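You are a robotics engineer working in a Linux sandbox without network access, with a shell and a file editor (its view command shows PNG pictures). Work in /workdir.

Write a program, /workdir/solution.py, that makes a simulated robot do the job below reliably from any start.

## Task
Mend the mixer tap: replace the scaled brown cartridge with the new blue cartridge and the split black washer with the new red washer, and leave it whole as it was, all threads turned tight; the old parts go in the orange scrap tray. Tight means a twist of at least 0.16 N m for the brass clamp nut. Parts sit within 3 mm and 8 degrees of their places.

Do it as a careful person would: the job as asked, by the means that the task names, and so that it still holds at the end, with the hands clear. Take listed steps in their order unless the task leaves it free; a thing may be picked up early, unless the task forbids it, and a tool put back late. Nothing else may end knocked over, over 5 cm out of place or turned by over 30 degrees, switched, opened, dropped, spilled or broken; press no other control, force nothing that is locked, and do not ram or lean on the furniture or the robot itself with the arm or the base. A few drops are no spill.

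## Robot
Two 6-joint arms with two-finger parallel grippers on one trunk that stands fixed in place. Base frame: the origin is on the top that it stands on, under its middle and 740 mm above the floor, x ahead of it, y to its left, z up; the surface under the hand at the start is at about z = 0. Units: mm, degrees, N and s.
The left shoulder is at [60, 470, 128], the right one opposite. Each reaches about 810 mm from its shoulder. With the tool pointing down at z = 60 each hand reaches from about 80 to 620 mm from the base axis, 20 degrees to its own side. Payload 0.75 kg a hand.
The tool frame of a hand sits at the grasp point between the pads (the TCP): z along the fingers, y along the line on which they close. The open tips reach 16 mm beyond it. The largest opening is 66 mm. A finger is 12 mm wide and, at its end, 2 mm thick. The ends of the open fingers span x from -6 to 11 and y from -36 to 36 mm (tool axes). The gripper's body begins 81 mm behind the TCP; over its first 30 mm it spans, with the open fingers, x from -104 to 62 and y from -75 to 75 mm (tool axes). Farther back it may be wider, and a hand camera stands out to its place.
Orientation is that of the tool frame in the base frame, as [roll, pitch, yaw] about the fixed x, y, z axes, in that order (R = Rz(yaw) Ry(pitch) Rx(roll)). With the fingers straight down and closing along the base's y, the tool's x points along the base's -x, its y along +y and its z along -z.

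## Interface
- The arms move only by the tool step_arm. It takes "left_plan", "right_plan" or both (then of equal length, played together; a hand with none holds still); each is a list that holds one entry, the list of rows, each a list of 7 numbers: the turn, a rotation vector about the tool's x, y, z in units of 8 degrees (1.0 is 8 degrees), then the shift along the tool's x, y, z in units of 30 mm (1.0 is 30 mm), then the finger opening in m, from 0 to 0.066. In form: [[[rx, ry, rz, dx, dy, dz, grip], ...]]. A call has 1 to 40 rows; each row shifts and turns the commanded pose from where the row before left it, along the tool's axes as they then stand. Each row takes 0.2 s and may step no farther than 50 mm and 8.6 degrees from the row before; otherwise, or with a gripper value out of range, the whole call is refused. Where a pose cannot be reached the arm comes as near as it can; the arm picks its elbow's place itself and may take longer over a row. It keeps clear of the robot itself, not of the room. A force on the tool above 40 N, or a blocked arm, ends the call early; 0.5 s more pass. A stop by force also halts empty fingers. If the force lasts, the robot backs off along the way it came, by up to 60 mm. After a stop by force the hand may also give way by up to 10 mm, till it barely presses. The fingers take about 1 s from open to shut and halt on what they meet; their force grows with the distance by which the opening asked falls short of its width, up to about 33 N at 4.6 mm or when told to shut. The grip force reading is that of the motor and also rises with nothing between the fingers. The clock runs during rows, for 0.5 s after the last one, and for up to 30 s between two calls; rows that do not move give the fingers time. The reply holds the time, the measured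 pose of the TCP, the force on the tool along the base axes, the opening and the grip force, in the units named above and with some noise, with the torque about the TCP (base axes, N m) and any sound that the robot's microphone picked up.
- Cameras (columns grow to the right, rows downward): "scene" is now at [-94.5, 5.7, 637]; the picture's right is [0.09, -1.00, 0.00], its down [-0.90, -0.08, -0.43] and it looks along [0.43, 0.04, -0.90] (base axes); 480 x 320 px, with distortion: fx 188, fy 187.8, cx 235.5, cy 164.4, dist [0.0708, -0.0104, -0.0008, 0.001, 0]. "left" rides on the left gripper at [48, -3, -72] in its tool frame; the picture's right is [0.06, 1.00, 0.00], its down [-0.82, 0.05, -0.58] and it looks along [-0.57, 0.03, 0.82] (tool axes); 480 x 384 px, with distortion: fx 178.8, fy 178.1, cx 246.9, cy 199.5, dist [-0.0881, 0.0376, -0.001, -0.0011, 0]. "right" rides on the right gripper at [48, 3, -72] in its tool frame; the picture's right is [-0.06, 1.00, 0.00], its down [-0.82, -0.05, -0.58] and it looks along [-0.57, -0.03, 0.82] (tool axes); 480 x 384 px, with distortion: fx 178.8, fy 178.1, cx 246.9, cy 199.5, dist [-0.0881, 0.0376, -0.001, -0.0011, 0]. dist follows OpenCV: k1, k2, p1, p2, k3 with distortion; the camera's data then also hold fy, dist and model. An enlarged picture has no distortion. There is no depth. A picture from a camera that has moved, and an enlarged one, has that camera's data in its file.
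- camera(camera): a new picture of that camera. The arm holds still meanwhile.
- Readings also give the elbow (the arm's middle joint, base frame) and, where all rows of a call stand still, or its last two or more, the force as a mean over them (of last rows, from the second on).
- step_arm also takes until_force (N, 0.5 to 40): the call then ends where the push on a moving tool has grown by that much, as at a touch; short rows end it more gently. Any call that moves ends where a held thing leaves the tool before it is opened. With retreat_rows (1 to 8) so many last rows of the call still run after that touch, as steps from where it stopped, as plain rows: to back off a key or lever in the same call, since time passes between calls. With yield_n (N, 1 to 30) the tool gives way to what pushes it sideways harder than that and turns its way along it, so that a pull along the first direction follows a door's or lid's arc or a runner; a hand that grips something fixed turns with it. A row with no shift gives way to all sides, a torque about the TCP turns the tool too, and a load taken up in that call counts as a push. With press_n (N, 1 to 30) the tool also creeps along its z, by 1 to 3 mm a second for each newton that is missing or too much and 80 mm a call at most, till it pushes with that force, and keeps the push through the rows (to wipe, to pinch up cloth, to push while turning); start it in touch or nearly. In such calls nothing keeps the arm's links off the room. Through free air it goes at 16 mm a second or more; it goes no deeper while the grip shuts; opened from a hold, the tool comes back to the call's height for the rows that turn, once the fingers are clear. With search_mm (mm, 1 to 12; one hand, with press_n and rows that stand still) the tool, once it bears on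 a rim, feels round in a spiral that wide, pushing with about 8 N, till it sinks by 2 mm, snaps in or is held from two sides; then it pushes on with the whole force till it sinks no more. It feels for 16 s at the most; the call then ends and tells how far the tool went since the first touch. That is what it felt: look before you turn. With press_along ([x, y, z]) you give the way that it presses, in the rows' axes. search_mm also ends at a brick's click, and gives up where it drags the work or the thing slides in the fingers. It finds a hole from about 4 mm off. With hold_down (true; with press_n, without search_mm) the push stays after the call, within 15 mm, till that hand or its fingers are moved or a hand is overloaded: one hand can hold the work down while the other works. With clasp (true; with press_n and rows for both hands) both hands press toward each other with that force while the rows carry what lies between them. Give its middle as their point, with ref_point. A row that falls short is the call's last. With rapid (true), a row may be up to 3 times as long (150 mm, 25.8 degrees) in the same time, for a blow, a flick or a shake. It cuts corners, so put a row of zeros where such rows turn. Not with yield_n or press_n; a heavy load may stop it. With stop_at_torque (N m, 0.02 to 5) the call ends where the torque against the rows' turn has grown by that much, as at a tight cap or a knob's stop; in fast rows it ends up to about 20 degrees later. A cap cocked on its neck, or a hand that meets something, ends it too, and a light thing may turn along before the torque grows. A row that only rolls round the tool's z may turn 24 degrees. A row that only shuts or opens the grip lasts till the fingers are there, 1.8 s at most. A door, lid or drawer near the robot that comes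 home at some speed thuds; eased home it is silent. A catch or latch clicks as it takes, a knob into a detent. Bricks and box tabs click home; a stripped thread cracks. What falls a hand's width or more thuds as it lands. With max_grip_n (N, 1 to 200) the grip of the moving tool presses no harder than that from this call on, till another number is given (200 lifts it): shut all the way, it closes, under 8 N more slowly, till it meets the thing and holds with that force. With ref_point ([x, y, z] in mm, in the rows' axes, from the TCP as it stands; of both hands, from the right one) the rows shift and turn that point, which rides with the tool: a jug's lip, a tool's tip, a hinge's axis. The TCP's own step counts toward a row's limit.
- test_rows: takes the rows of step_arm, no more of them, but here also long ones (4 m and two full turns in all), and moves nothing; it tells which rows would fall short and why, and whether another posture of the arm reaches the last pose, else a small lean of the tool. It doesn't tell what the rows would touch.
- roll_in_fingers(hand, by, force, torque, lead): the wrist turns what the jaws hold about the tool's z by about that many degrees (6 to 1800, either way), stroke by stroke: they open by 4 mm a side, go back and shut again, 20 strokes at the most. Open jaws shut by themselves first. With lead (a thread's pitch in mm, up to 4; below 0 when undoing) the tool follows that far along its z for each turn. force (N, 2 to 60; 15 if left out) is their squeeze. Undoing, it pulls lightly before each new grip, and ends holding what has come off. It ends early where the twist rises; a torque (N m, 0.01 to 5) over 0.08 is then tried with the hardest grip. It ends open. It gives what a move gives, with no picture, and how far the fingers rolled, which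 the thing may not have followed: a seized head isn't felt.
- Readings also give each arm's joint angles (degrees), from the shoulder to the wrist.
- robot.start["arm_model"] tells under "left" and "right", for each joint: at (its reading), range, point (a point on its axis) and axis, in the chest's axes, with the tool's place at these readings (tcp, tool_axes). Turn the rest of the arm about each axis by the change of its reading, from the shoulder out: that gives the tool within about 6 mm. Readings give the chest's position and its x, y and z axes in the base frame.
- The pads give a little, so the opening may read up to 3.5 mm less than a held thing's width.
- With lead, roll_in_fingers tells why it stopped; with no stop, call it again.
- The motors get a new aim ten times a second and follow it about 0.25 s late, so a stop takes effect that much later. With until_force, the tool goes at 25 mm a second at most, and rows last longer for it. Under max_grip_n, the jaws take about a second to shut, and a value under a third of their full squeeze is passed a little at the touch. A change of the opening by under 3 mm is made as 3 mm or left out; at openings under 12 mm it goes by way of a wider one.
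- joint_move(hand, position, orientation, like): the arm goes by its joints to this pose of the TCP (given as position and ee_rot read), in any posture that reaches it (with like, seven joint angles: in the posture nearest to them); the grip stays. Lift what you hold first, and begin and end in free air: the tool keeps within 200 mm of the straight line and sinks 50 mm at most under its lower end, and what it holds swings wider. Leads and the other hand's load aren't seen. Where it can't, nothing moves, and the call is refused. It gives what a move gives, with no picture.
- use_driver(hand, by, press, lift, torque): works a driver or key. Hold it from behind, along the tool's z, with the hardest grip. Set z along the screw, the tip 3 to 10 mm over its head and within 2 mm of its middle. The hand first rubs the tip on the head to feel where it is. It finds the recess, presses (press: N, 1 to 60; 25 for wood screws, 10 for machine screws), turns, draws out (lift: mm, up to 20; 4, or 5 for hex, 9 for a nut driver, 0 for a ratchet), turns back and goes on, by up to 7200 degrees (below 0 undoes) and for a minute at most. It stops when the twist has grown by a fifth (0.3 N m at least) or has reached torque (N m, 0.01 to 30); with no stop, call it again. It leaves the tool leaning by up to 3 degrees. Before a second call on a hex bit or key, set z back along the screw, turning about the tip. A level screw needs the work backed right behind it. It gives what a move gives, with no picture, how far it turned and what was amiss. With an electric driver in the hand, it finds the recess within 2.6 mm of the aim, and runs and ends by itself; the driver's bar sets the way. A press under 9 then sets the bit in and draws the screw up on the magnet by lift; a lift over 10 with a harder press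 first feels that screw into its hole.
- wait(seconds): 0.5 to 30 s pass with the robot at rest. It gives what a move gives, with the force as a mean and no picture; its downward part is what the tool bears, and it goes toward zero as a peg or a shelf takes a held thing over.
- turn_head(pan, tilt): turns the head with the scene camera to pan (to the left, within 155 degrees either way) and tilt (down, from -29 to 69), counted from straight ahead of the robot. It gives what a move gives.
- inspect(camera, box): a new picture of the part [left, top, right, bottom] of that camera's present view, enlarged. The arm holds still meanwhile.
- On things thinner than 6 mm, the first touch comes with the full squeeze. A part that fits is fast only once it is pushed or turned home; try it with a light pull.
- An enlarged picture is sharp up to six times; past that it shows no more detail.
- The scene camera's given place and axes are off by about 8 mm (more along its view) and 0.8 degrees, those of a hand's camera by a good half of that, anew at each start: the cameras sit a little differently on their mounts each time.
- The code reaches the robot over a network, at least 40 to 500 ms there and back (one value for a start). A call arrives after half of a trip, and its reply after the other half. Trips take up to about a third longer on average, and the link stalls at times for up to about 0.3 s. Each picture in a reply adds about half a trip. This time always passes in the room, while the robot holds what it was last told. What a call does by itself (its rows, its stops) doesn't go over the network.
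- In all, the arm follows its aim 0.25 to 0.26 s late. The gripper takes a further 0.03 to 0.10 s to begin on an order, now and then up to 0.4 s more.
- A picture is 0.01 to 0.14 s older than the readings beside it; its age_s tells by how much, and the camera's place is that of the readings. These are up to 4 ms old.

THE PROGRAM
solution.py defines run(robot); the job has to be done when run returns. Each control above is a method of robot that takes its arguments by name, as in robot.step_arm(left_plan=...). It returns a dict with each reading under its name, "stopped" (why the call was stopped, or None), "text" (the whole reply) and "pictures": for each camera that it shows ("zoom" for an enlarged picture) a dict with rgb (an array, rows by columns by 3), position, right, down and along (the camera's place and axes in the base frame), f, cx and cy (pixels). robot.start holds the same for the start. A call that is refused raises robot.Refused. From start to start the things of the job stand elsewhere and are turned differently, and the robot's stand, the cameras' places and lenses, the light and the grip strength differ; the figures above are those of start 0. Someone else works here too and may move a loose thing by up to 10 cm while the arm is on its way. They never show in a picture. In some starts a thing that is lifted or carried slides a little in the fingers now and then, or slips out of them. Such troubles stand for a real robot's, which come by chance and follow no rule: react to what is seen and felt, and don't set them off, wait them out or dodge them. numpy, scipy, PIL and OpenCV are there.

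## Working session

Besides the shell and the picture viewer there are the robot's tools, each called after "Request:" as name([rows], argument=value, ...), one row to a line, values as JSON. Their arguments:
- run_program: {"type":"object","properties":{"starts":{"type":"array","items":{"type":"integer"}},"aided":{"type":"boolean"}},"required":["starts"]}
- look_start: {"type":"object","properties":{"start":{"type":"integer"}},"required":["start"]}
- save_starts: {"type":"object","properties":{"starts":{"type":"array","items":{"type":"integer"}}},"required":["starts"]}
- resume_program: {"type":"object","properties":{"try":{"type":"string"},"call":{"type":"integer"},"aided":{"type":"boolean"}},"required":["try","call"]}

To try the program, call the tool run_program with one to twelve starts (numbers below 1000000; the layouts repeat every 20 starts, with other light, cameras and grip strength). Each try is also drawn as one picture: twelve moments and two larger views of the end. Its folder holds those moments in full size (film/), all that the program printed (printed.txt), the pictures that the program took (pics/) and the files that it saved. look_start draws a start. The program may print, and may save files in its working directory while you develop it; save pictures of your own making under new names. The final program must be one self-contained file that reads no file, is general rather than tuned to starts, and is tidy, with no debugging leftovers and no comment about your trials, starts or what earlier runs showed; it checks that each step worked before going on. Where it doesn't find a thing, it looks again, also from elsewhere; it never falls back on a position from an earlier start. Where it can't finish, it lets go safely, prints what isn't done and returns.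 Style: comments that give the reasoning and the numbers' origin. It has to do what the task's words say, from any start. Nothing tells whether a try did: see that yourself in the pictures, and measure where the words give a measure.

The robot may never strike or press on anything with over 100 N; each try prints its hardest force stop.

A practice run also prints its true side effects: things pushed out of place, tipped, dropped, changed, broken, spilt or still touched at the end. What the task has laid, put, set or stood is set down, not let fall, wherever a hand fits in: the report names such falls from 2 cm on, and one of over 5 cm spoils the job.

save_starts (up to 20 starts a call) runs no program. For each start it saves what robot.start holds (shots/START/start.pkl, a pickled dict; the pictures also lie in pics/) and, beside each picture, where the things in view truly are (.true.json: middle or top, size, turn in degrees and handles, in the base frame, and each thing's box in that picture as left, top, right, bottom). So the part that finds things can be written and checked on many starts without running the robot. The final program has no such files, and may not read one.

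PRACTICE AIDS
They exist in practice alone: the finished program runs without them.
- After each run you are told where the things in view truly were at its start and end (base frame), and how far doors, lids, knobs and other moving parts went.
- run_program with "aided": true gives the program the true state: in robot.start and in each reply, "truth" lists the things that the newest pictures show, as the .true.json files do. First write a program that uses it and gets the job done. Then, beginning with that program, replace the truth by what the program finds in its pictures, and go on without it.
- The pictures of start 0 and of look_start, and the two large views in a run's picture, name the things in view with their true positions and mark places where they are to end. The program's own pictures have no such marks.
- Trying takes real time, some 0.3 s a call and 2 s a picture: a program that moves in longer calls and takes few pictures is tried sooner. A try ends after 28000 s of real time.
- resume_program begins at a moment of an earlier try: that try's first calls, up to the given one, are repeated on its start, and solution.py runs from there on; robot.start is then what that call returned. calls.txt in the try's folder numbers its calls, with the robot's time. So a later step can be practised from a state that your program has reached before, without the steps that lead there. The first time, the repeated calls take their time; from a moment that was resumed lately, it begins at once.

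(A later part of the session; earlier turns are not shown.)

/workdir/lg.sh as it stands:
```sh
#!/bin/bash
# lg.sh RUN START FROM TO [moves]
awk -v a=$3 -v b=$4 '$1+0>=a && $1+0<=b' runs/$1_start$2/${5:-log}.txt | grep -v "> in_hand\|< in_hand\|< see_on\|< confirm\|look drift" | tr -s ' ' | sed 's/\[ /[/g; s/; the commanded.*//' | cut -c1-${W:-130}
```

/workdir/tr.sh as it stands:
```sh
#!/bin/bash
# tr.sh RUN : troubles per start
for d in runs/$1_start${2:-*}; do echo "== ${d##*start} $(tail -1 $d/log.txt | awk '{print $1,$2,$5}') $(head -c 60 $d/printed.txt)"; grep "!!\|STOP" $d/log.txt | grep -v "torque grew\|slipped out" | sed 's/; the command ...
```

Request:
run_program(starts=[230,236,237,238,239,240,241,242,243,244,245,246])

```text
start 230: the program ran to its end; ended at 671 s after 506 calls; force stops 0; side effects: none; picture: runs/053_start230/film.png
truly, at the start (base frame, mm): new blue cartridge middle [143.0, -43.0, 41.0], turned -92.0 degrees; new red washer middle [375.0, -165.0, 4.0], turned 98.0 degrees; chrome shroud middle [330.0, 0.0, 108.0], turned -90.0 degrees; mixer handle middle [299.0, 0.0, 145.0], turned -90.0 degrees; scrap tray top [194.0, 145.0, 4.0], turned -112.0 degrees; orange scrap tray middle [194.0, 145.0, 13.0], turned -112.0 degrees; leaflet middle [600.0, -8.0, 133.0], turned -74.0 degrees
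truly, at the end (base frame, mm): new blue cartridge middle [329.0, 0.0, 107.0], turned -90.0 degrees; new red washer middle [329.0, 0.0, 120.0], turned 66.0 degrees; chrome shroud middle [330.0, 0.0, 108.0], turned -90.0 degrees; mixer handle middle [299.0, 0.0, 145.0], turned -90.0 degrees; scaled brown cartridge middle [177.0, 123.0, 45.0], turned -59.0 degrees; split black washer middle [200.0, 181.0, 8.0], turned -45.0 degrees; scrap tray top [188.0, 151.0, 4.0], turned -111.0 degrees; orange scrap tray middle [188.0, 151.0, 13.0], turned -111.0 degrees
The tap is mended, and the old parts are in the tray.

start 236: the program ran to its end; ended at 675 s after 565 calls; force stops 0; side effects: none; picture: runs/053_start236/film.png
truly, at the start (base frame, mm): new blue cartridge middle [181.0, -334.0, 41.0], turned -21.0 degrees; new red washer middle [279.0, -288.0, 4.0], turned -41.0 degrees; chrome shroud middle [330.0, -100.0, 108.0], turned -90.0 degrees; mixer handle middle [299.0, -100.0, 145.0], turned -90.0 degrees; scrap tray top [178.0, 145.0, 4.0], turned -89.0 degrees; leaflet middle [555.0, -196.0, 133.0], turned -102.0 degrees
truly, at the end (base frame, mm): chrome shroud middle [330.0, -100.0, 108.0], turned -91.0 degrees; mixer handle middle [299.0, -100.0, 145.0], turned -90.0 degrees; scaled brown cartridge middle [182.0, 116.0, 45.0], turned 153.0 degrees; split black washer middle [180.0, 176.0, 8.0], turned -120.0 degrees; scrap tray top [178.0, 144.0, 4.0], turned -89.0 degrees; orange scrap tray middle [178.0, 144.0, 13.0], turned -89.0 degrees; leaflet middle [555.0, -196.0, 133.0], turned -102.0 degrees
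The tap is mended, and the old parts are in the tray.

start 237: the program ran to its end; ended at 674 s after 549 calls; force stops 0; side effects: none; picture: runs/053_start237/film.png
truly, at the start (base frame, mm): new blue cartridge middle [154.0, -67.0, 41.0], turned -80.0 degrees; new red washer middle [170.0, -262.0, 4.0], turned 0.0 degrees; chrome shroud middle [280.0, 0.0, 108.0], turned -90.0 degrees; mixer handle middle [249.0, 0.0, 145.0], turned -90.0 degrees; scrap tray top [335.0, 186.0, 4.0], turned -126.0 degrees; orange scrap tray middle [335.0, 186.0, 13.0], turned -126.0 degrees; leaflet middle [577.0, 83.0, 133.0], turned -91.0 degrees
truly, at the end (base frame, mm): chrome shroud middle [280.0, 0.0, 108.0], turned -90.0 degrees; mixer handle middle [250.0, 2.0, 145.0], turned -93.0 degrees; scaled brown cartridge middle [314.0, 158.0, 45.0], turned -76.0 degrees; split black washer middle [353.0, 211.0, 8.0], turned -45.0 degrees; scrap tray top [336.0, 184.0, 4.0], turned -126.0 degrees; orange scrap tray middle [336.0, 184.0, 13.0], turned -126.0 degrees
The tap is mended, and the old parts are in the tray.

start 238: the program ran to its end; ended at 773 s after 578 calls; force stops 0; side effects: none; picture: runs/053_start238/film.png
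truly, at the start (base frame, mm): new blue cartridge middle [320.0, -150.0, 41.0], turned 13.0 degrees; new red washer middle [440.0, 58.0, 4.0], turned -19.0 degrees; chrome shroud middle [330.0, 0.0, 108.0], turned -90.0 degrees; mixer handle middle [299.0, 0.0, 145.0], turned -90.0 degrees; scrap tray top [212.0, 212.0, 4.0], turned -98.0 degrees; orange scrap tray middle [212.0, 212.0, 13.0], turned -98.0 degrees; leaflet middle [636.0, 20.0, 133.0], turned -84.0 degrees
truly, at the end (base frame, mm): new blue cartridge middle [329.0, 0.0, 107.0], turned -90.0 degrees; new red washer middle [330.0, -1.0, 120.0], turned -32.0 degrees; chrome shroud middle [330.0, 0.0, 108.0], turned -90.0 degrees; mixer handle middle [299.0, 0.0, 145.0], turned -90.0 degrees; scaled brown cartridge middle [206.0, 180.0, 45.0], turned -46.0 degrees; split black washer middle [192.0, 225.0, 8.0], turned -145.0 degrees; scrap tray top [212.0, 212.0, 4.0], turned -98.0 degrees; orange scrap tray middle [212.0, 212.0, 13.0], turned -98.0 degrees
The tap is mended, and the old parts are in the tray.

start 239: the program ran to its end; ended at 705 s after 599 calls; force stops 0; side effects: mixer washer old was dropped, not set down; picture: runs/053_start239/film.png
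truly, at the start (base frame, mm): new blue cartridge middle [264.0, -272.0, 41.0], turned 30.0 degrees; new red washer middle [133.0, -232.0, 4.0], turned -43.0 degrees; chrome shroud middle [280.0, -100.0, 108.0], turned -90.0 degrees; mixer handle middle [249.0, -100.0, 145.0], turned -90.0 degrees; scrap tray top [205.0, 215.0, 4.0], turned -111.0 degrees; orange scrap tray middle [205.0, 215.0, 13.0], turned -111.0 degrees; leaflet middle [533.0, -76.0, 133.0], turned -71.0 degrees
truly, at the end (base frame, mm): new blue cartridge middle [278.0, -100.0, 107.0], turned -89.0 degrees; chrome shroud middle [280.0, -100.0, 108.0], turned -90.0 degrees; mixer handle middle [249.0, -100.0, 145.0], turned -90.0 degrees; scaled brown cartridge middle [216.0, 240.0, 45.0], turned -53.0 degrees; split black washer middle [259.0, 253.0, 8.0], turned 17.0 degrees; scrap tray top [206.0, 215.0, 4.0], turned -111.0 degrees; orange scrap tray middle [206.0, 215.0, 13.0], turned -111.0 degrees
Could not scrap the old washer, because a place is out of the left arm's reach.
Not done: scrap the old washer.

start 240: the program ran to its end; ended at 671 s after 513 calls; force stops 0; side effects: none; picture: runs/053_start240/film.png
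truly, at the start (base frame, mm): new blue cartridge middle [202.0, -143.0, 41.0], turned 46.0 degrees; new red washer middle [108.0, -177.0, 4.0], turned 168.0 degrees; chrome shroud middle [230.0, 0.0, 108.0], turned -90.0 degrees; mixer handle middle [199.0, 0.0, 145.0], turned -90.0 degrees; scrap tray top [151.0, 247.0, 4.0], turned -124.0 degrees; leaflet middle [530.0, -131.0, 133.0], turned -79.0 degrees; orange scrap tray middle [151.0, 247.0, 13.0], turned -124.0 degrees
truly, at the end (base frame, mm): new blue cartridge middle [228.0, 0.0, 107.0], turned -89.0 degrees; chrome shroud middle [230.0, 0.0, 108.0], turned -90.0 degrees; mixer handle middle [199.0, 0.0, 145.0], turned -90.0 degrees; scaled brown cartridge middle [126.0, 225.0, 45.0], turned -76.0 degrees; split black washer middle [161.0, 276.0, 8.0], turned -30.0 degrees; orange scrap tray middle [144.0, 251.0, 13.0], turned -123.0 degrees; leaflet middle [530.0, -131.0, 133.0], turned -79.0 degrees
The tap is mended, and the old parts are in the tray.

start 241: the program ran to its end; ended at 855 s after 542 calls; force stops 0; side effects: none; picture: runs/053_start241/film.png
truly, at the start (base frame, mm): new blue cartridge middle [91.0, -143.0, 41.0], turned 93.0 degrees; new red washer middle [246.0, -264.0, 4.0], turned 54.0 degrees; chrome shroud middle [330.0, -100.0, 108.0], turned -90.0 degrees; mixer handle middle [299.0, -100.0, 145.0], turned -90.0 degrees; scrap tray top [215.0, 119.0, 4.0], turned -61.0 degrees; leaflet middle [545.0, -69.0, 133.0], turned -99.0 degrees; orange scrap tray middle [215.0, 119.0, 13.0], turned -61.0 degrees
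truly, at the end (base frame, mm): chrome shroud middle [330.0, -100.0, 108.0], turned -91.0 degrees; mixer handle middle [299.0, -100.0, 145.0], turned -91.0 degrees; scaled brown cartridge middle [236.0, 97.0, 45.0], turned -101.0 degrees; split black washer middle [207.0, 145.0, 8.0], turned -107.0 degrees; scrap tray top [223.0, 122.0, 4.0], turned -62.0 degrees; orange scrap tray middle [223.0, 122.0, 13.0], turned -62.0 degrees
The tap is mended, and the old parts are in the tray.

start 242: the program ran to its end; ended at 854 s after 670 calls; force stops 0; side effects: none; picture: runs/053_start242/film.png
truly, at the start (base frame, mm): new blue cartridge middle [154.0, -116.0, 41.0], turned -81.0 degrees; new red washer middle [224.0, -211.0, 4.0], turned 60.0 degrees; chrome shroud middle [280.0, -50.0, 108.0], turned -90.0 degrees; mixer handle middle [249.0, -50.0, 145.0], turned -90.0 degrees; scrap tray top [185.0, 256.0, 4.0], turned -96.0 degrees; leaflet middle [491.0, 2.0, 133.0], turned -94.0 degrees; orange scrap tray middle [185.0, 256.0, 13.0], turned -96.0 degrees
truly, at the end (base frame, mm): new blue cartridge middle [279.0, -50.0, 107.0], turned -93.0 degrees; new red washer middle [279.0, -50.0, 120.0], turned 58.0 degrees; chrome shroud middle [280.0, -50.0, 108.0], turned -90.0 degrees; mixer handle middle [250.0, -49.0, 145.0], turned -92.0 degrees; scaled brown cartridge middle [178.0, 220.0, 45.0], turned -53.0 degrees; split black washer middle [186.0, 285.0, 8.0], turned -177.0 degrees; scrap tray top [185.0, 255.0, 4.0], turned -96.0 degrees; orange scrap tray middle [185.0, 255.0, 13.0], turned -96.0 degrees
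The tap is mended, and the old parts are in the tray.

start 243: the program ran to its end; ended at 806 s after 586 calls; force stops 0; side effects: none; picture: runs/053_start243/film.png
truly, at the start (base frame, mm): new blue cartridge middle [299.0, -272.0, 41.0], turned -156.0 degrees; new red washer middle [184.0, -147.0, 4.0], turned 82.0 degrees; chrome shroud middle [330.0, -50.0, 108.0], turned -90.0 degrees; mixer handle middle [299.0, -50.0, 145.0], turned -90.0 degrees; scrap tray top [185.0, 193.0, 4.0], turned -94.0 degrees; orange scrap tray middle [185.0, 193.0, 13.0], turned -94.0 degrees; leaflet middle [622.0, -69.0, 133.0], turned -78.0 degrees
truly, at the end (base frame, mm): new blue cartridge middle [329.0, -50.0, 107.0], turned -89.0 degrees; new red washer middle [330.0, -51.0, 120.0], turned 83.0 degrees; chrome shroud middle [330.0, -50.0, 108.0], turned -90.0 degrees; mixer handle middle [299.0, -50.0, 145.0], turned -90.0 degrees; scaled brown cartridge middle [192.0, 164.0, 45.0], turned -29.0 degrees; split black washer middle [196.0, 223.0, 8.0], turned -179.0 degrees; scrap tray top [195.0, 193.0, 4.0], turned -95.0 degrees; orange scrap tray middle [195.0, 193.0, 13.0], turned -95.0 degrees
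The tap is mended, and the old parts are in the tray.

start 244: the program ran to its end; ended at 769 s after 620 calls; force stops 0; side effects: none; picture: runs/053_start244/film.png
truly, at the start (base frame, mm): new blue cartridge middle [245.0, -234.0, 41.0], turned 122.0 degrees; new red washer middle [323.0, -104.0, 4.0], turned -51.0 degrees; chrome shroud middle [330.0, 50.0, 108.0], turned -90.0 degrees; mixer handle middle [300.0, 50.0, 145.0], turned -90.0 degrees; scrap tray top [180.0, 213.0, 4.0], turned -63.0 degrees; orange scrap tray middle [180.0, 213.0, 13.0], turned -63.0 degrees; leaflet middle [577.0, 112.0, 133.0], turned -110.0 degrees
truly, at the end (base frame, mm): new blue cartridge middle [328.0, 50.0, 107.0], turned -91.0 degrees; new red washer middle [329.0, 51.0, 120.0], turned -52.0 degrees; chrome shroud middle [330.0, 50.0, 108.0], turned -90.0 degrees; mixer handle middle [300.0, 50.0, 145.0], turned -90.0 degrees; scaled brown cartridge middle [192.0, 186.0, 45.0], turned -124.0 degrees; split black washer middle [167.0, 237.0, 8.0], turned -150.0 degrees; scrap tray top [180.0, 213.0, 4.0], turned -63.0 degrees; orange scrap tray middle [180.0, 213.0, 13.0], turned -63.0 degrees
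The tap is mended, and the old parts are in the tray.

start 245: the program ran to its end; ended at 702 s after 529 calls; force stops 1, the hardest at 40 N; side effects: none; picture: runs/053_start245/film.png
truly, at the start (base frame, mm): new blue cartridge middle [101.0, -144.0, 41.0], turned 82.0 degrees; new red washer middle [373.0, -112.0, 4.0], turned -155.0 degrees; chrome shroud middle [330.0, 0.0, 108.0], turned -90.0 degrees; mixer handle middle [299.0, 0.0, 145.0], turned -90.0 degrees; scrap tray top [176.0, 138.0, 4.0], turned -69.0 degrees; orange scrap tray middle [176.0, 138.0, 13.0], turned -69.0 degrees; leaflet middle [529.0, 85.0, 133.0], turned -89.0 degrees
truly, at the end (base frame, mm): new red washer middle [329.0, -1.0, 120.0], turned -66.0 degrees; chrome shroud middle [330.0, 0.0, 108.0], turned -91.0 degrees; mixer handle middle [300.0, -1.0, 145.0], turned -89.0 degrees; scaled brown cartridge middle [192.0, 111.0, 45.0], turned -122.0 degrees; split black washer middle [175.0, 165.0, 8.0], turned -166.0 degrees; scrap tray top [183.0, 139.0, 4.0], turned -69.0 degrees; orange scrap tray middle [183.0, 139.0, 13.0], turned -69.0 degrees
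The tap is mended, and the old parts are in the tray.

start 246: the program ran to its end; ended at 738 s after 503 calls; force stops 0; side effects: none; picture: runs/053_start246/film.png
truly, at the start (base frame, mm): new blue cartridge middle [141.0, -213.0, 41.0], turned 115.0 degrees; new red washer middle [216.0, -268.0, 4.0], turned -72.0 degrees; chrome shroud middle [180.0, -50.0, 108.0], turned -90.0 degrees; mixer handle middle [149.0, -50.0, 145.0], turned -90.0 degrees; scrap tray top [147.0, 260.0, 4.0], turned -95.0 degrees; leaflet middle [459.0, -134.0, 133.0], turned -72.0 degrees; orange scrap tray middle [147.0, 260.0, 13.0], turned -95.0 degrees
truly, at the end (base frame, mm): new blue cartridge middle [179.0, -50.0, 107.0], turned -90.0 degrees; new red washer middle [180.0, -51.0, 120.0], turned -119.0 degrees; chrome shroud middle [180.0, -50.0, 108.0], turned -90.0 degrees; mixer handle middle [149.0, -50.0, 145.0], turned -90.0 degrees; scaled brown cartridge middle [136.0, 230.0, 45.0], turned -31.0 degrees; split black washer middle [139.0, 289.0, 8.0], turned -178.0 degrees; scrap tray top [139.0, 259.0, 4.0], turned -93.0 degrees; orange scrap tray middle [139.0, 259.0, 13.0], turned -93.0 degrees; leaflet middle [459.0, -134.0, 133.0], turned -72.0 degrees
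The tap is mended, and the old parts are in the tray.
```

```bash
cd /workdir && W=120 ./tr.sh 053
```

```text
== 230 506 670 715 The tap is mended, and the old parts are in the tray.
== 236 565 675 751 The tap is mended, and the old parts are in the tray.
342 !! pick the new washer has gone from under the hand
== 237 549 674 729 The tap is mended, and the old parts are in the tray.
== 238 578 773 811 The tap is mended, and the old parts are in the tray.
296 STOP the held thing left the tool
== 239 599 705 773 Could not scrap the old washer, because a place is out of th
181 STOP the held thing left the tool
204 !! confirm a place is out of the left arm's reach
222 !! confirm a place is out of the left arm's reach
242 !! confirm a place is out of the left arm's reach
262 !! confirm a place is out of the left arm's reach
== 240 513 671 733 The tap is mended, and the old parts are in the tray.
== 241 542 855 911 The tap is mended, and the old parts are in the tray.
== 242 670 854 908 The tap is mended, and the old parts are in the tray.
187 !! pick the old washer has gone from under the hand
== 243 586 805 874 The tap is mended, and the old parts are in the tray.
== 244 620 768 817 The tap is mended, and the old parts are in the tray.
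== 245 529 701 737 The tap is mended, and the old parts are in the tray.
181 STOP the force on the tool passed its limit at 40 N
181 !! pull the old cartridge does not come off
== 246 503 738 799 The tap is mended, and the old parts are in the tray.
```

```bash
cd /workdir && W=120 ./lg.sh 053 239 176 206 | awk '{ if ($0 ~ /fit#/) {split($0,a," m"); m=substr(a[2],1,4)+0; if (m>0.33) print} else print}' | head -60
```

```text
 176 235 fit#22 s0.76 P[173.1 29.2 -1.3] y-0 t0.3 m0.87 d [-0.1 -0.0 0.1] rot [-0.0 -0.3 0.0]
 177 238 shut l 25.8 at [175.6 29.8 16.6] yaw -0
 178 238 fit#23 s0.91 P[173.3 29.8 -2.9] y-0 t0.4 m0.70 d [0.0 -0.1 -1.4] rot [0.1 0.4 -0.0]
 179 239 > locate l tray
 179 239 > confirm l tray P[199.1 217.1 0.0] y69 t0.0 m15882.28
 181 244 STOP stopped in row 7 (left hand): the held thing left the tool
 181 244 HEARD heard: thud
 182 246 !! confirm Trouble the old washer slipped out of the fingers
 182 246 !! locate Trouble the old washer slipped out of the fingers
 182 246 !! scrap Trouble the old washer slipped out of the fingers
 182 246 > free_hands
 184 248 > scrap old washer
 184 248 > take_off r old washer
 184 248 < take_off False
 184 248 > locate r old washer
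 185 250 > confirm l old washer P[198.1 205.9 0.0] y0 t0.0 m0.00
 186 250 fit#24 s0.13 P[151.7 216.1 15.9] y-21 t90.1 m0.55 d [-2.4 -2.0 -0.1] rot [0.0 0.1 -11.1]
 186 250 fit#29 s0.35 P[162.3 221.7 16.0] y159 t89.9 m0.55 d [-1.4 -0.0 -0.0] rot [0.0 0.1 -1.2]
 186 250 fit#30 s0.15 P[159.1 213.6 15.9] y159 t89.9 m0.55 d [-2.9 -3.1 -0.1] rot [0.0 0.1 -11.1]
 186 250 fit#35 s0.45 P[155.1 224.9 16.0] y-21 t90.1 m0.55 d [-1.0 0.4 -0.0] rot [0.0 0.1 -1.2]
 188 250 fit#37 s0.46 P[161.1 218.5 16.0] y159 t89.8 m0.51 d [-1.2 -3.2 0.0] rot [0.0 0.0 -0.2]
 188 250 fit#38 s0.51 P[161.1 218.6 16.0] y159 t89.8 m0.51 d [0.0 0.1 0.0] rot [0.0 0.0 -0.0]
 204 265 > confirm l old washer P[584.6 7.6 0.0] y179 t0.0 m225.26
 204 265 !! confirm Trouble a place is out of the left arm's reach
 204 265 !! locate Trouble a place is out of the left arm's reach
 204 265 !! scrap Trouble a place is out of the left arm's reach
 204 265 > free_hands
 204 265 > scrap old washer
 204 265 > take_off r old washer
 204 265 < take_off False
 204 265 > locate r old washer
 204 265 > confirm l old washer P[198.1 205.9 0.0] y0 t0.0 m0.00
 206 268 fit#40 s0.16 P[157.1 228.9 16.1] y-21 t90.1 m0.38 d [-0.8 1.3 0.1] rot [0.0 0.1 -11.2]
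 206 268 fit#45 s0.50 P[163.0 222.4 16.0] y159 t89.9 m0.38 d [-0.7 0.7 -0.0] rot [0.0 0.1 -1.4]
 206 268 fit#46 s0.17 P[164.4 226.1 16.0] y159 t89.9 m0.38 d [-1.4 -0.1 0.0] rot [0.0 0.1 -11.2]
 206 268 fit#51 s0.57 P[155.6 224.9 16.0] y-21 t90.1 m0.38 d [-0.6 0.5 -0.0] rot [0.0 0.1 -1.3]
```

```bash
cd /workdir && cat mk.sh && wc -l s*.py dev.py && cat s5_bench.py
```

```text
#!/bin/bash
cd /workdir; cat s1_arm.py s2_view.py s3_parts.py s4_room.py s5_bench.py s6_job.py > final.py
if [ "$1" = final ]; then cp final.py solution.py; else cat final.py dev.py > solution.py; fi
python3 -m py_compile solution.py && python3 -m pyflakes final.py 2>/dev/null; true
   289 s1_arm.py
   312 s2_view.py
   153 s3_parts.py
    83 s4_room.py
   567 s5_bench.py
   412 s6_job.py
     7 sh.py
  1922 solution.py
   106 dev.py
  3851 total
# ---------------------------------------------------------------------------------------------
# Finding, picking and placing
# ---------------------------------------------------------------------------------------------

ALL_ROUND = range(-180, 180, 15)
APART = 24                                    # by up to this much two cameras differ about a place
PINCH = Pose([PAD_X, 0, TIP - 2])             # where the fingertips bear on a part, in the tool frame


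class Bench:
    """The two arms, the cameras and all that is known of the things on the table."""

    def __init__(self, robot):
        self.robot = robot
        self.arms = [Arm(robot, "right"), Arm(robot, "left")]
        self.handle = Part("handle", HANDLE, 22, 21, 135, 3, ("blue", 0.08, 21, 8, 50),
                           twists=(0, -25, 25, 180), enough=0.8, lever=83)
        self.shroud = Part("shroud", cap_shape(25.5, 23.5, 44.5, "any", None), 25.5, 44.5, 86, 12,
                           ("rough", 0.12, 25, 900, 6000))
        self.nut = Part("nut", cap_shape(22.05, 18.3, 39, "brass", "brass"), 22, 39, 88.5, 9,
                        ("brass", 0.2, 25, 700, 3500))
        # The washers are gripped lightly, so that they stay round enough to pass over the stem.
        self.old_washer = Part("old washer", washer_shape("dark"), 16, 8, 116, 2,
                               ("dark", 0.3, 6, 200, 1100), squeeze=8)
        self.old_cartridge = Part("old cartridge", cartridge_shape("any"), 15, 82, FOOT, 36,
                                  ("brass", 0.12, 30, 400, 3500))
        self.washer = Part("new washer", washer_shape("red"), 16, 8, 116, 2,
                           ("red", 0.25, 6, 200, 1100), squeeze=5)
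        self.cartridge = Part("new cartridge", cartridge_shape("blue"), 15, 82, FOOT, 20,
                              ("blue", 0.15, 30, 250, 2500),
                              twists=(0, -15, 15, -30, 30, -45, 45, 180, -150, 150))
        self.tray = Part("tray", TRAY, 0.1, 25, 0, 0, ("orange", 0.35, 24, 9000, 26000))
        self.tray.cloud = np.concatenate([oblong(75, 55, 14) + UP * z for z in (12, 25)])
        for part in (self.handle, self.shroud, self.nut, self.old_washer, self.old_cartridge):
            part.on_tap = True
        self.room = Room([self.handle, self.shroud, self.nut, self.old_washer, self.old_cartridge,
                          self.washer, self.cartridge, self.tray])
        self.busy = None                      # the arm that is out over the table
        self.tap = {}                         # the tap's pose as each arm reads it
        self.main, self.helper = self.arms    # the main arm does all the fitting
        self.lens, self.aside = None, np.eye(3)   # the scene camera's data, and how askew it sits
        self.view = None

    # -- moving about --

    def travel(self, arm, p, R, within=2.0):
        """Up, across at the cruising height, and down to p; the other arm gets out of the way."""
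        if self.busy not in (None, arm):
            self.rest(self.busy)
        self.busy = arm
        if np.hypot(*(p - arm.p)[:2]) > 20 or np.abs(angles(R @ arm.R.T)).max() > 20:
            z = max(CRUISE, min(p[2], arm.p[2]))
            if arm.p[2] < z - 8:
                arm.move(at_height(arm.p, z))
            arm.move(at_height(p, max(z, p[2])), R)
        if arm.p[2] > p[2] + 40:              # a long move may end 8 mm off
            arm.settle(at_height(p, arm.p[2]), R, 4)
            arm.move(p + UP * 10, R)
        arm.settle(p, R, within)

    def rest(self, arm):
        """To the arm's own side, where it is clear of the work and of the scene camera's view."""
        self.travel(arm, np.array([190.0, np.sign(arm.shoulder[1]) * 340, 250]), upright(0), 6)
        self.busy = None

    # -- looking --

    def scene(self, points):
        """An enlarged picture of these points from the scene camera."""
        R, p = self.aside @ camera_axes(self.lens), np.array(self.lens["position"], float)
        picture = self.robot.inspect(camera="scene", box=frame(self.lens, R, p, points))["pictures"]["zoom"]
        return View(picture, R, p)

    def sight(self, arm, shape, guess, margin, lift=3):
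        """An enlarged picture of a shape that is within margin of the guess, and lift in height."""
        edges = guess(shape.outline((arm.pose(arm.eye_p) - guess.p) @ guess.R)[0])
        return arm.look(np.concatenate([edges + step for step in block((0, 0), margin + 3, -lift, lift)]))

    def measure(self, arm, shape, guess, reach, shift, tilt=0.4, yaw=0.01, heights=(0,)):
        """The pose of a shape within reach of the guess, from a new picture that stays in self.view."""
        self.view = self.sight(arm, shape, guess, reach, max(3, *heights))
        doubts = 0.001 * np.square(heights)   # a faint outline stays at the height of the guess
        found = search(self.view, shape, [guess.raised(z) for z in heights], reach, doubts)
        return fit(self.view, shape, found, shift, tilt, yaw)

    def check_camera(self, arm):
        """The fingers show how the camera really sits on the hand."""
        arm.fingers(WIDE)
        view = arm.look(arm.pose([[x, y, z] for x in (-8, 8) for y in (-44, 44) for z in (-10, 22)]))
        view.hand = None
        rough = search(view, FINGERS, variants(arm.pose, heights=range(-9, 10, 3)), 11)
        pose = fit(view, FINGERS, rough, 4, 0.45, 0.45)       # its mount is good to 4 mm and 0.45 degrees
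        if pose.match < 0.8:
            raise Trouble("the %s camera does not show its fingers" % arm.side)
        arm.eye_R, arm.eye_p = pose.R.T @ view.R, (view.p - pose.p) @ pose.R

    def check_wrist(self, arm, tap):
        """Sights the dots on the tap from several places, which gives its pose and the wrist's skew."""
        dots, sights = tap([DOT_X, 0, DOT_Z]), []
        home = at_height(arm.shoulder - dots, 0)
        near = max(0.0, np.linalg.norm(home) - 525)          # the reach at the cruising height
        home /= np.linalg.norm(home)
        # From above, from either side and from close by; two more in case a finger hides the dots.
        places = ((40, 0, 270), (5, 40, 205), (5, -40, 205), (0, 0, 190), (60, 0, 205), (20, 0, 240))
        for back, aside, z in places:
            if len(sights) == 4:
                break
            p = at_height(dots + home * (near + back) + np.cross(UP, home) * aside, z)
            # The camera looks between the fingers, so it has to be on the side away from the dots.
            away = p - dots + home * 15
            self.travel(arm, p, upright(np.degrees(np.arctan2(-away[1], -away[0]))), 4)
            view = arm.look(block(dots, 22 if sights else 45, DOT_Z - 10, DOT_Z + 10))
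            pairs = dot_pairs(view, DOT_Z)
            if len(pairs) == 1:
                sights.append((arm.p, arm.q, np.c_[(pairs[0] - view.centre) / view.f, [1, 1]]))
                dots = view.on_level(pairs[0], DOT_Z).mean(0)

        def misses(x):
            result = [x[:3] * 0.03]           # a skew of 3 degrees weighs as a miss of 0.1 mm
            for p, q, rays in sights:
                R = arm.chain(q + np.r_[0, 0, 0, x[:3]])[1]
                local = ((x[3:6] + np.outer([1, -1], [x[6], x[7], 0]) - p) @ R - arm.eye_p) @ arm.eye_R
                result.append((local - rays * local[:, 2:])[:, :2].ravel())
            return np.concatenate(result)

        solved = least_squares(misses, np.r_[0, 0, 0, dots, tap.R[:2, 1] * DOT_Y])
        if len(sights) < 4 or solved.fun.std() > 0.8:
            raise Trouble("the %s camera cannot sight the tap" % arm.side)
        arm.skew[3:], dots, half = solved.x[:3], solved.x[3:6], at_height(solved.x[6:], 0)
        arm.note_pose(arm.p, arm.read_R, arm.q)
        self.tap[arm] = under_dots(dots + half, dots - half, DOT_Z)

    def tiles(self, z):
        """Enlarged scene pictures that cover the table in reach, its middle first."""
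        for x in (260, 60, 460):
            for y in (0, -290, 290):
                yield self.scene([[x + a, y + b, z] for a in (-125, 125) for b in (-175, 175)])

    def spot_tap(self):
        """The dots on the tap's handle, and the scene picture that shows them.

        A glimpse of the new cartridge can pass for them, but has no base plate under it. The
        leaflet shows such dots too, but stands farther off.
        """
        for pan, least in ((0, 0.45), (12, 0.35), (-12, 0.2)):
            self.robot.turn_head(pan=pan, tilt=60)
            self.lens = self.robot.camera(camera="scene")["pictures"]["scene"]
            for view in self.tiles(DOT_Z):
                found = [view.on_level(pair, DOT_Z) for pair in dot_pairs(view, DOT_Z)]
                for dots in sorted(found, key=lambda dots: dots[0][0]):
                    guesses = variants(under_dots(*dots, DOT_Z), range(-9, 10, 3))
                    if search(view, PLATE, guesses, 14).match > least:
                        return dots, view
        raise Trouble("the tap is not in sight")

    def survey(self):
        """Finds the tap, checks both hands against it, and notes roughly where all else stands."""
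        for arm in self.arms:
            self.rest(arm)
        dots, view = self.spot_tap()
        tap = under_dots(*dots, DOT_Z)
        self.room.add_tap(tap)
        # The right arm does the fitting, unless the tap is near the end of its reach only.
        right, left = (arm.overreach(tap([0, 0, 160])) for arm in self.arms)
        self.main, self.helper = self.arms[::-1] if right > max(left + 35, -10) else self.arms
        for arm in (self.helper, self.main):
            self.check_camera(arm)
            self.check_wrist(arm, tap)
        self.rest(self.main)
        tap = self.tap[self.main]
        self.room.add_tap(tap)
        # The scene camera sits a little askew; the dots, whose place is now known, show by how much.
        known, seen = tap([DOT_X, 0, DOT_Z]) - view.p, dots.mean(0) - view.p
        self.aside = Rotation.align_vectors([known], [seen])[0].as_matrix() @ self.aside
        view = self.scene([[x, y, 0] for x in (20, 620) for y in (-420, 420)])
        pose = search(view, LEAFLET, variants(Pose(tap([-170, 0, 0]), tap.R), range(-32, 33, 4)), 260)
        if pose.match > 0.5:
            self.room.add_leaflet(search(view, LEAFLET, variants(pose, range(-3, 4)), 25))
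        for thing in (self.tray, self.washer, self.cartridge):
            thing.pose = next(iter(self.candidates(view, thing)), None)

    def in_tray(self, p, margin=0.0):
        tray = self.tray.pose
        return tray is not None and (np.abs((p - tray.p) @ tray.R)[:2] < np.add((75, 55), margin)).all()

    def candidates(self, view, part):
        """Where patches of the part's cue lie on the table: large ones first, those on known things last."""
        def covered(points, p):
            apart = np.linalg.norm(view.project(points) - view.project(p), axis=1)
            return apart.min() < 10 * view.scale(p)

        tint, level, z, least, most = part.cue
        found, known, leaflet = [], self.room.points([part]), self.room.fixed.get("leaflet")
        for middle, count, pixels in view.blobs(tint, level, 8):
            p = view.on_level(middle, z)[0]
            area = count / view.scale(p) ** 2
            if not (least < area < most and 0 < p[0] < 600 and abs(p[1]) < 520 and view.shows(p[None])[0]):
                continue
            if min(np.hypot(*(p - arm.shoulder)[:2]) for arm in self.arms) < 150:     # the arms' feet
                continue
            if leaflet is not None and covered(leaflet, p):       # its drawings show all the parts
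                continue
            if part is self.tray:
                centre, (a, b), yaw = cv2.minAreaRect(np.float32(view.on_level(pixels, z)[:, :2]))
                found.append(Pose(at_height(centre, 0), spin(yaw + 90 * (b > a)), area))
            else:
                doubt = most * (covered(known, p) or self.in_tray(p, 10))
                found.append(Pose(at_height(p, 0), self.tap[self.main].R, area - doubt))
        return sorted(found, key=lambda pose: -pose.match)

    def overlook(self, arm, pose, yaw=0.0, back=0.0):
        """Brings the hand over a place at the cruising height, turned as near to yaw as is safe."""
        options = []
        for twist in ALL_ROUND:
            R = upright(yaw + twist)
            p = at_height(pose.p + R[:, 0] * back, CRUISE)
            options.append((p, arm.in_reach(p, R), abs(twist) / 6))
        p, R = self.room.best(arm, options, arm.grip) or min(options, key=lambda option: option[2])[:2]
        self.travel(arm, p, R, 5)

    def plausible(self, arm, part, pose):
        """Whether the part can really lie where its outline has just been found."""
        middle = pose(part.middle)
        if pose(part.cloud)[:, 2].min() < -9 or np.hypot(*(middle - self.tap[arm].p)[:2]) < 30:
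            return False                      # in the table (heights are good to 6 mm) or in the tap
        if any(other is not part and other.pose and other.sure and other.height > 30
               and np.linalg.norm(other.pose(other.middle) - middle) < other.radius + 8
               for other in self.room.things):
            return False
        if part in (self.nut, self.shroud) and not part.sure and pose.tilt < 45:
            return hole_shows(self.view, part, pose, 1.5)         # on its head it has the same outline
        if part is self.shroud and 45 < pose.tilt < 135:
            return pose.match > 0.5           # any two straight edges give nearly that much
        return True

    def confirm(self, arm, part, guess):
        """The part's pose if the hand camera finds it near the guess, else None."""
        middle = guess(part.middle)
        self.overlook(arm, Pose(middle), wrap(guess.yaw + 180) if part is self.handle else 0.0)
        guesses, reach = [guess], APART
        if part is self.handle:
            view = arm.look(block(guess.p, 45, 0, 25))
            guesses, reach = [under_dots(*view.on_level(pair, 21), 21) for pair in dot_pairs(view, 21)], 3
        elif not part.sure and part is not self.tray:
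            guesses, reach = part.postures(arm.look(block(middle, 70, 0, part.height)), guess), 6
        best, least = None, 0.6 if part.height < 10 else part.enough  # a washer shows clearly
        for pose in guesses:
            yaw = 8 if part in (self.handle, self.tray) or pose.tilt > 45 else 0.01
            pose = self.measure(arm, part.shape, pose, reach, (5, 5, 4), yaw=yaw)
            if 45 < pose.tilt < 135:          # a lying part needs a second round to get its direction
< truncated lines 266-315 >
...und if pose.match > 0][:2]
        self.rest(self.busy or arm)
        found = [pose for view in self.tiles(0) for pose in self.candidates(view, part)]
        found.sort(key=lambda pose: -pose.match)
        apart = [pose for k, pose in enumerate(found)             # the tiles overlap
                 if all(np.linalg.norm(pose.p - other.p) > 25 for other in found[:k])]
        yield from apart[:5]
        if part is not self.tray and self.tray.pose:              # no cue is sure against the orange
            yield from (Pose(self.tray.pose([x, y, 0])) for x in (-32, 32) for y in (-22, 22))

    def locate(self, arm, part):
        """Finds a part where it was last seen or, if it has moved, wherever it is now.

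        It gives the arm that has seen it: each arm reads places a few mm differently.
        """
        for guess in self.leads(arm, part):
            looker = self.looker(arm, guess)
            if not looker.holding and looker.grip < WIDE:
                looker.fingers(WIDE)
            pose = self.confirm(looker, part, guess)
            if pose:
                part.pose, part.sure = pose, pose.tilt < 45
                return looker
        part.pose = None
        raise Trouble("the %s is not in sight" % part.name)

    # -- handling --

    def grasp(self, arm, part, pose, tips, pitches, without=()):
        """The best hand pose to take a part with the fingertips that far above its foot, or None."""
        options = []
        for twist in part.twists or ALL_ROUND:
            yaw = twist + (pose.yaw + 180 if part.twists else 0)
            for pitch in pitches:
                R = upright(yaw) @ turn([0, pitch, 0])
                tip = pose([0, 0, tips + 5 * abs(np.sin(np.radians(pitch)))])
                cost = abs(pitch) * 0.8 + abs(twist) / (15 if part.twists else 45)    # in mm of room
                options.append((tip - R @ [PAD_X, 0, TIP], R, cost))
        return self.room.best(arm, options, self.ajar(part), [part, *without])

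    def table_grasp(self, arm, part, pose, turning=False, without=()):
        """The best hand pose to take a part off the table at pose, or None.

        Over a fallen part the hand leans towards its top, so that leaning the other way gives it a
        quarter turn. The hand's block clears the table up to 41 degrees, and its camera up to 49.
        Unless it has to be turning, a grip that only serves to move the part will do as well.
        """
        if pose.tilt < 45:
            return self.grasp(arm, part, pose, part.tips, range(-32, 33, 8), without)
        leans = [(41, 0), (-49, 180)] if part.height > 10 else []     # a washer topples by itself
        ways, options = [(yaw, 0) for yaw in ALL_ROUND], []
        if pose.tilt < 135:                   # rolled round its axis, the hand avoids what stands beside it
            ways = [(pose.towards_top, roll) for roll in (0, -10, 10, -20, 20)]
            leans += [(pitch, side) for pitch in (0, -15, 15, -30, 30) for side in (0, 180) if not turning]
        tips = oblong(5, self.ajar(part) / 2 + 2, 1) + [PAD_X, 0, TIP]
        for pitch, side in leans:
            for yaw, roll in ways:
                R = turn(pose.R[:, 2] * roll) @ upright(yaw + side) @ turn([0, pitch, 0])
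                p = pose(part.middle) - R @ [PAD_X, 0, TIP - 5]
                p[2] = max(p[2], 3 - (tips @ R[2]).min())         # the fingertips stay off the table
                cost = abs(wrap(yaw + side)) / 45 + abs(roll) / 2
                options.append((p, R, cost if abs(pitch) > 40 else cost + 30 + abs(pitch) / 5))
        return self.room.best(arm, options, self.ajar(part), [part, *without])

    @staticmethod
    def ajar(part):
        """The opening that leaves 9 mm on either side of a part."""
        return min(WIDE, 2 * part.radius + 18)

    def grip(self, arm, part, pose):
        """Shuts the fingers on a part that stands at pose."""
        arm.fingers(0, part.squeeze)
        if not part.least_width < arm.opening < 2 * part.radius + 4.5:  # a cartridge's rib adds 3 mm
            arm.fingers(self.ajar(part))
            raise Trouble("the fingers did not close on the " + part.name)
        part.held = arm.pose.sees(pose)
        pinched = part.held(UP * part.held.sees(PINCH).p[2])
        part.held.p[1] -= pinched[1]          # the jaws have centred it
        arm.holding = part

    def let_go(self, arm):
        part, arm.holding = arm.holding, None
        arm.fingers(self.ajar(part))

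    def in_hand(self, arm, standing=False):
        """Sees how the held part lies in the fingers, and gives its pose.

        While it still stands its tilt is known. Later it can slide, and swing about the fingertips.
        """
        part = arm.holding
        shape, yaw = part.shape, 2 if part.twists else 0.01
        if arm.squeeze < FIRM:                # a washer, squashed along the tool's y
            shape = washer_shape(part.cue[0], arm.opening)
            part.held.R = Rotation.align_vectors([part.held.R[:, 2]], [-UP])[0].as_matrix() @ FINGERS_DOWN
        view = self.sight(arm, shape, arm.pose @ part.held, 5)
        guess, tips = arm.pose @ part.held, arm.pose @ PINCH
        if standing:
            start = search(view, shape, variants(guess, heights=(-3, 0, 3)), 3)
            pose = fit(view, shape, guess, 2, 0.3, yaw, start=start)
        else:
            pose = fit(view, shape, guess, (0.7, 0.5, 2), (1.5, 5), yaw, tips)
            if pose.match < max(0.85 * part.held.match, part.enough + 0.1):
                # The flat pads keep its axis square to the line on which they close.
                guess = guess.swung(-arm.R[:, 0] * np.degrees(np.arcsin(part.held.R[1, 2])), tips.p)
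                view = self.sight(arm, shape, guess, 8 + 0.5 * (part.height - part.tips))
                changes = np.array([(swing, slide) for swing in range(-42, 43, 3)
                                    for slide in range(-3, min(part.height - part.tips, 26), 3)])
                guesses = [guess.swung(arm.R[:, 1] * swing, tips.p).raised(-slide)
                           for swing, slide in changes]
                start = search(view, shape, guesses, 2, np.abs(changes) @ [0.002, 0.005])
                other = fit(view, shape, guess, (0.7, 0.5, 2), (1.5, 5), yaw, tips, start)
                pose = other if other.match > pose.match + 0.05 else pose
        if pose.match < part.enough:
            raise Unclear("it is not clear how the %s lies in the fingers" % part.name)
        part.held = arm.pose.sees(pose)
        return pose

    def way_to(self, arm, pose, keyed, without=()):
        """The best hand pose that brings the held part to pose, or None."""
        part, options = arm.holding, []
        for twist in (0,) if keyed else ALL_ROUND:
            R = spin(twist) @ pose.R @ part.held.R.T
            # The shroud shows in the end, so it keeps its front where that can be done.
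            cost = abs(twist) / 5 if part is self.shroud else abs(heading(R @ FINGERS_DOWN)) / 45
            options.append((pose.p - R @ part.held.p, R, cost))
        return self.room.best(arm, options, self.ajar(part), [part, *without])

    def hand_for(self, arm, pose, keyed, without=()):
        hand = self.way_to(arm, pose, keyed, without)
        if hand is None:
            raise Trouble("the hand cannot bring the %s to its place" % arm.holding.name)
        return hand

    def pick(self, arm, part):
        """Takes a part that this arm has just located off the table."""
        hand, fallen = self.table_grasp(arm, part, part.pose), part.pose.tilt > 45
        if hand is None:
            raise Trouble("there is no room to take the " + part.name)
        p, R = hand
        self.travel(arm, p + UP * min(part.height - part.tips + 18, 50), R)
        # A leaning hand reads places up to 15 mm differently from an upright one, and heights by 9 mm.
        lean = Pose(p, R @ FINGERS_DOWN).tilt
        pose = self.measure(arm, part.shape, part.pose, 9 + lean / 6 + 2 * fallen, 3,
                            yaw=3 if part.twists or fallen else 0.01,
                            heights=(0, -3, 3, -6, 6, -9, 9)[:1 + 2 * int(lean / 13)])
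        if pose.match < part.enough - 0.1 * fallen:
            raise Trouble("the %s has gone from under the hand" % part.name)
        pose = pose if fallen else pose.plumb(0.7 * part.height)
        p, part.pose = p + pose(part.middle) - part.pose(part.middle), pose
        arm.fingers(self.ajar(part))
        arm.settle(p + UP * 5, R, 1.5)
        arm.settle(p, R, 0.8)
        if np.linalg.norm(arm.p - p) > 6:     # the arm keeps clear of the robot by itself
            self.room.shunned.append((arm, p, R))
            raise Trouble("the hand does not get to the " + part.name)
        # It may have been moved even now, and jaws that catch only the handle's lever tip it over.
        if self.measure(arm, part.shape, pose, 4, 3).match < part.enough / 2:
            raise Trouble("the %s has gone from between the fingers" % part.name)
        self.grip(arm, part, pose)
        part.pose = None
        self.in_hand(arm, True)
        arm.move(arm.p + UP * 30, pace=10)

    def put(self, arm, pose):
        """Sets the held part down on the surface at pose."""
        part = arm.holding
        for height in (CRUISE, 0):            # it may shift on the way, so look before each stretch
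            try:
                self.in_hand(arm)
                clear = 6
            except Unclear:                   # it may have slid down as far as its top
                clear = part.height - part.tips + 6
            p, R = self.hand_for(arm, pose, part is self.handle or pose.tilt > 45)
            try:
                self.travel(arm, at_height(p, max(height, p[2] + clear + 6)), R, 5 if height else 2)
            except Trouble:
                if height or not (arm.holding and arm.stopped):
                    raise
                clear = arm.p[2] - p[2]       # it has met the table already
        # Down in steps of 2 mm (8 N where the arm is stiffest), till the hand no longer follows.
        # Friction can swallow one step, so well above the table it takes two to count as a touch.
        for height in np.arange(clear, -13, -2):
            before = arm.p[2]
            arm.move(p + UP * height, R, pace=4, push=0)
            behind = arm.p[2] - p[2] - height
            if arm.force[2] > 12 or (before - arm.p[2] < 0.8 and behind > (1.5 if height < 7 else 3.3)):
                break
        pose = (arm.pose @ part.held).raised(p[2] - arm.p[2])
        part.on_tap, part.sure = False, pose.tilt < 45 and arm.p[2] < p[2] + 10
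        arm.move(arm.p + UP * 0.7, R, pace=4)  # so that the opening fingers drag nothing along
        part.pose = Pose(pose.p, spin(pose.yaw)) if part.sure else pose
        self.let_go(arm)
        arm.move(arm.p + UP * (part.height - part.tips + 15), pace=15)

    def stand_by(self, arm, arms):
        """Puts the held part on a free place of the table that these arms reach."""
        part, tap = arm.holding, self.tap[arm]
        # Few places are in reach of both arms, so one of those is kept free for handing things over.
        relay = self.room.spots(self.cartridge, self.arms, tap)[:1] if len(set(arms)) == 1 else []
        spots = self.room.spots(part, arms, tap, relay) + self.room.spots(part, [arm], tap)
        for spot in spots:
            if self.way_to(arm, spot, part is self.handle):
                return self.put(arm, spot)
        # One that cannot be stood up yet is laid on its side, where the next grip can turn it.
        x, _, z = part.held.R[:, 2]
        pitch, washer = np.degrees(np.arctan(z / x)), part.height < 10
        if washer:                            # it falls flat from a lean of 14 degrees (8 mm in 32)
            pitch -= np.copysign(35, pitch)
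        spots.sort(key=lambda spot: max(arm.overreach(spot.p), -80))  # well within reach first
        for spot in spots if part is not self.handle else ():
            for yaw in sorted(ALL_ROUND, key=abs):
                R = upright(yaw) @ turn([0, pitch, 0]) @ part.held.R
                pose = Pose(spot.p + UP * part.radius - R @ part.middle, R)
                if self.way_to(arm, pose, True) and (washer or self.table_grasp(arm, part, pose, True)):
                    return self.put(arm, pose)
        raise Trouble("there is no free place for the " + part.name)

    def taker(self, arm, part):
        """This arm if it can take the part with the fingers straight down, else the one that leans least.

        A fallen part goes to an arm that can give it the quarter turn.
        """
        def lean(one):
            hand = part.pose and self.table_grasp(one, part, part.pose)
            if hand and part.pose.tilt > 45:
                return 0 if self.table_grasp(one, part, part.pose, True) else 45
            return round(Pose(hand[0], hand[1] @ FINGERS_DOWN).tilt) if hand else 90

        other = self.arms[arm is self.arms[0]]
        return arm if lean(arm) < 10 or lean(arm) <= lean(other) else other

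    def find(self, arm, part):
        """Locates a part with the arm that is best placed to take it, and gives that arm."""
        looker = self.locate(self.taker(arm, part), part)
        taker = self.taker(arm, part)
        return looker if taker is looker else self.locate(taker, part)

    def make_room(self, arm, part):
        """Moves the nearest loose part away from one that is hemmed in."""
        def distance(other):
            return np.linalg.norm(other.pose(other.cloud) - part.pose(part.middle), axis=1).min()

        loose = [other for other in self.room.things
                 if other not in (part, self.tray) and other.pose and not self.in_tray(other.pose.p)]
        if not any(self.table_grasp(one, part, part.pose, without=loose) for one in self.arms):
            raise Trouble("there is no room to take the " + part.name)
        other = min(loose, key=distance)
        taker = self.find(arm, other)
        self.pick(taker, other)
        self.stand_by(taker, [taker, self.main])

    def fetch(self, arm, part):
        """Takes a part off the table with the fingers straight down.

        One that has fallen over, stands in a narrow place or too far off is first put on a free place.
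        """
        for _ in range(8):
            taker = self.find(arm, part)
            if not any(self.table_grasp(one, part, part.pose) for one in self.arms):
                self.make_room(arm, part)
                continue
            stood = part.pose.tilt < 45
            self.pick(taker, part)
            if taker is arm and part.held.R[2, 2] < -np.cos(np.radians(12)):
                return
            self.stand_by(taker, [taker, arm])
            part.sure = part.sure and stood   # which end of a lying nut is its top shows only now
        raise Trouble("the %s cannot be taken straight" % part.name)
```

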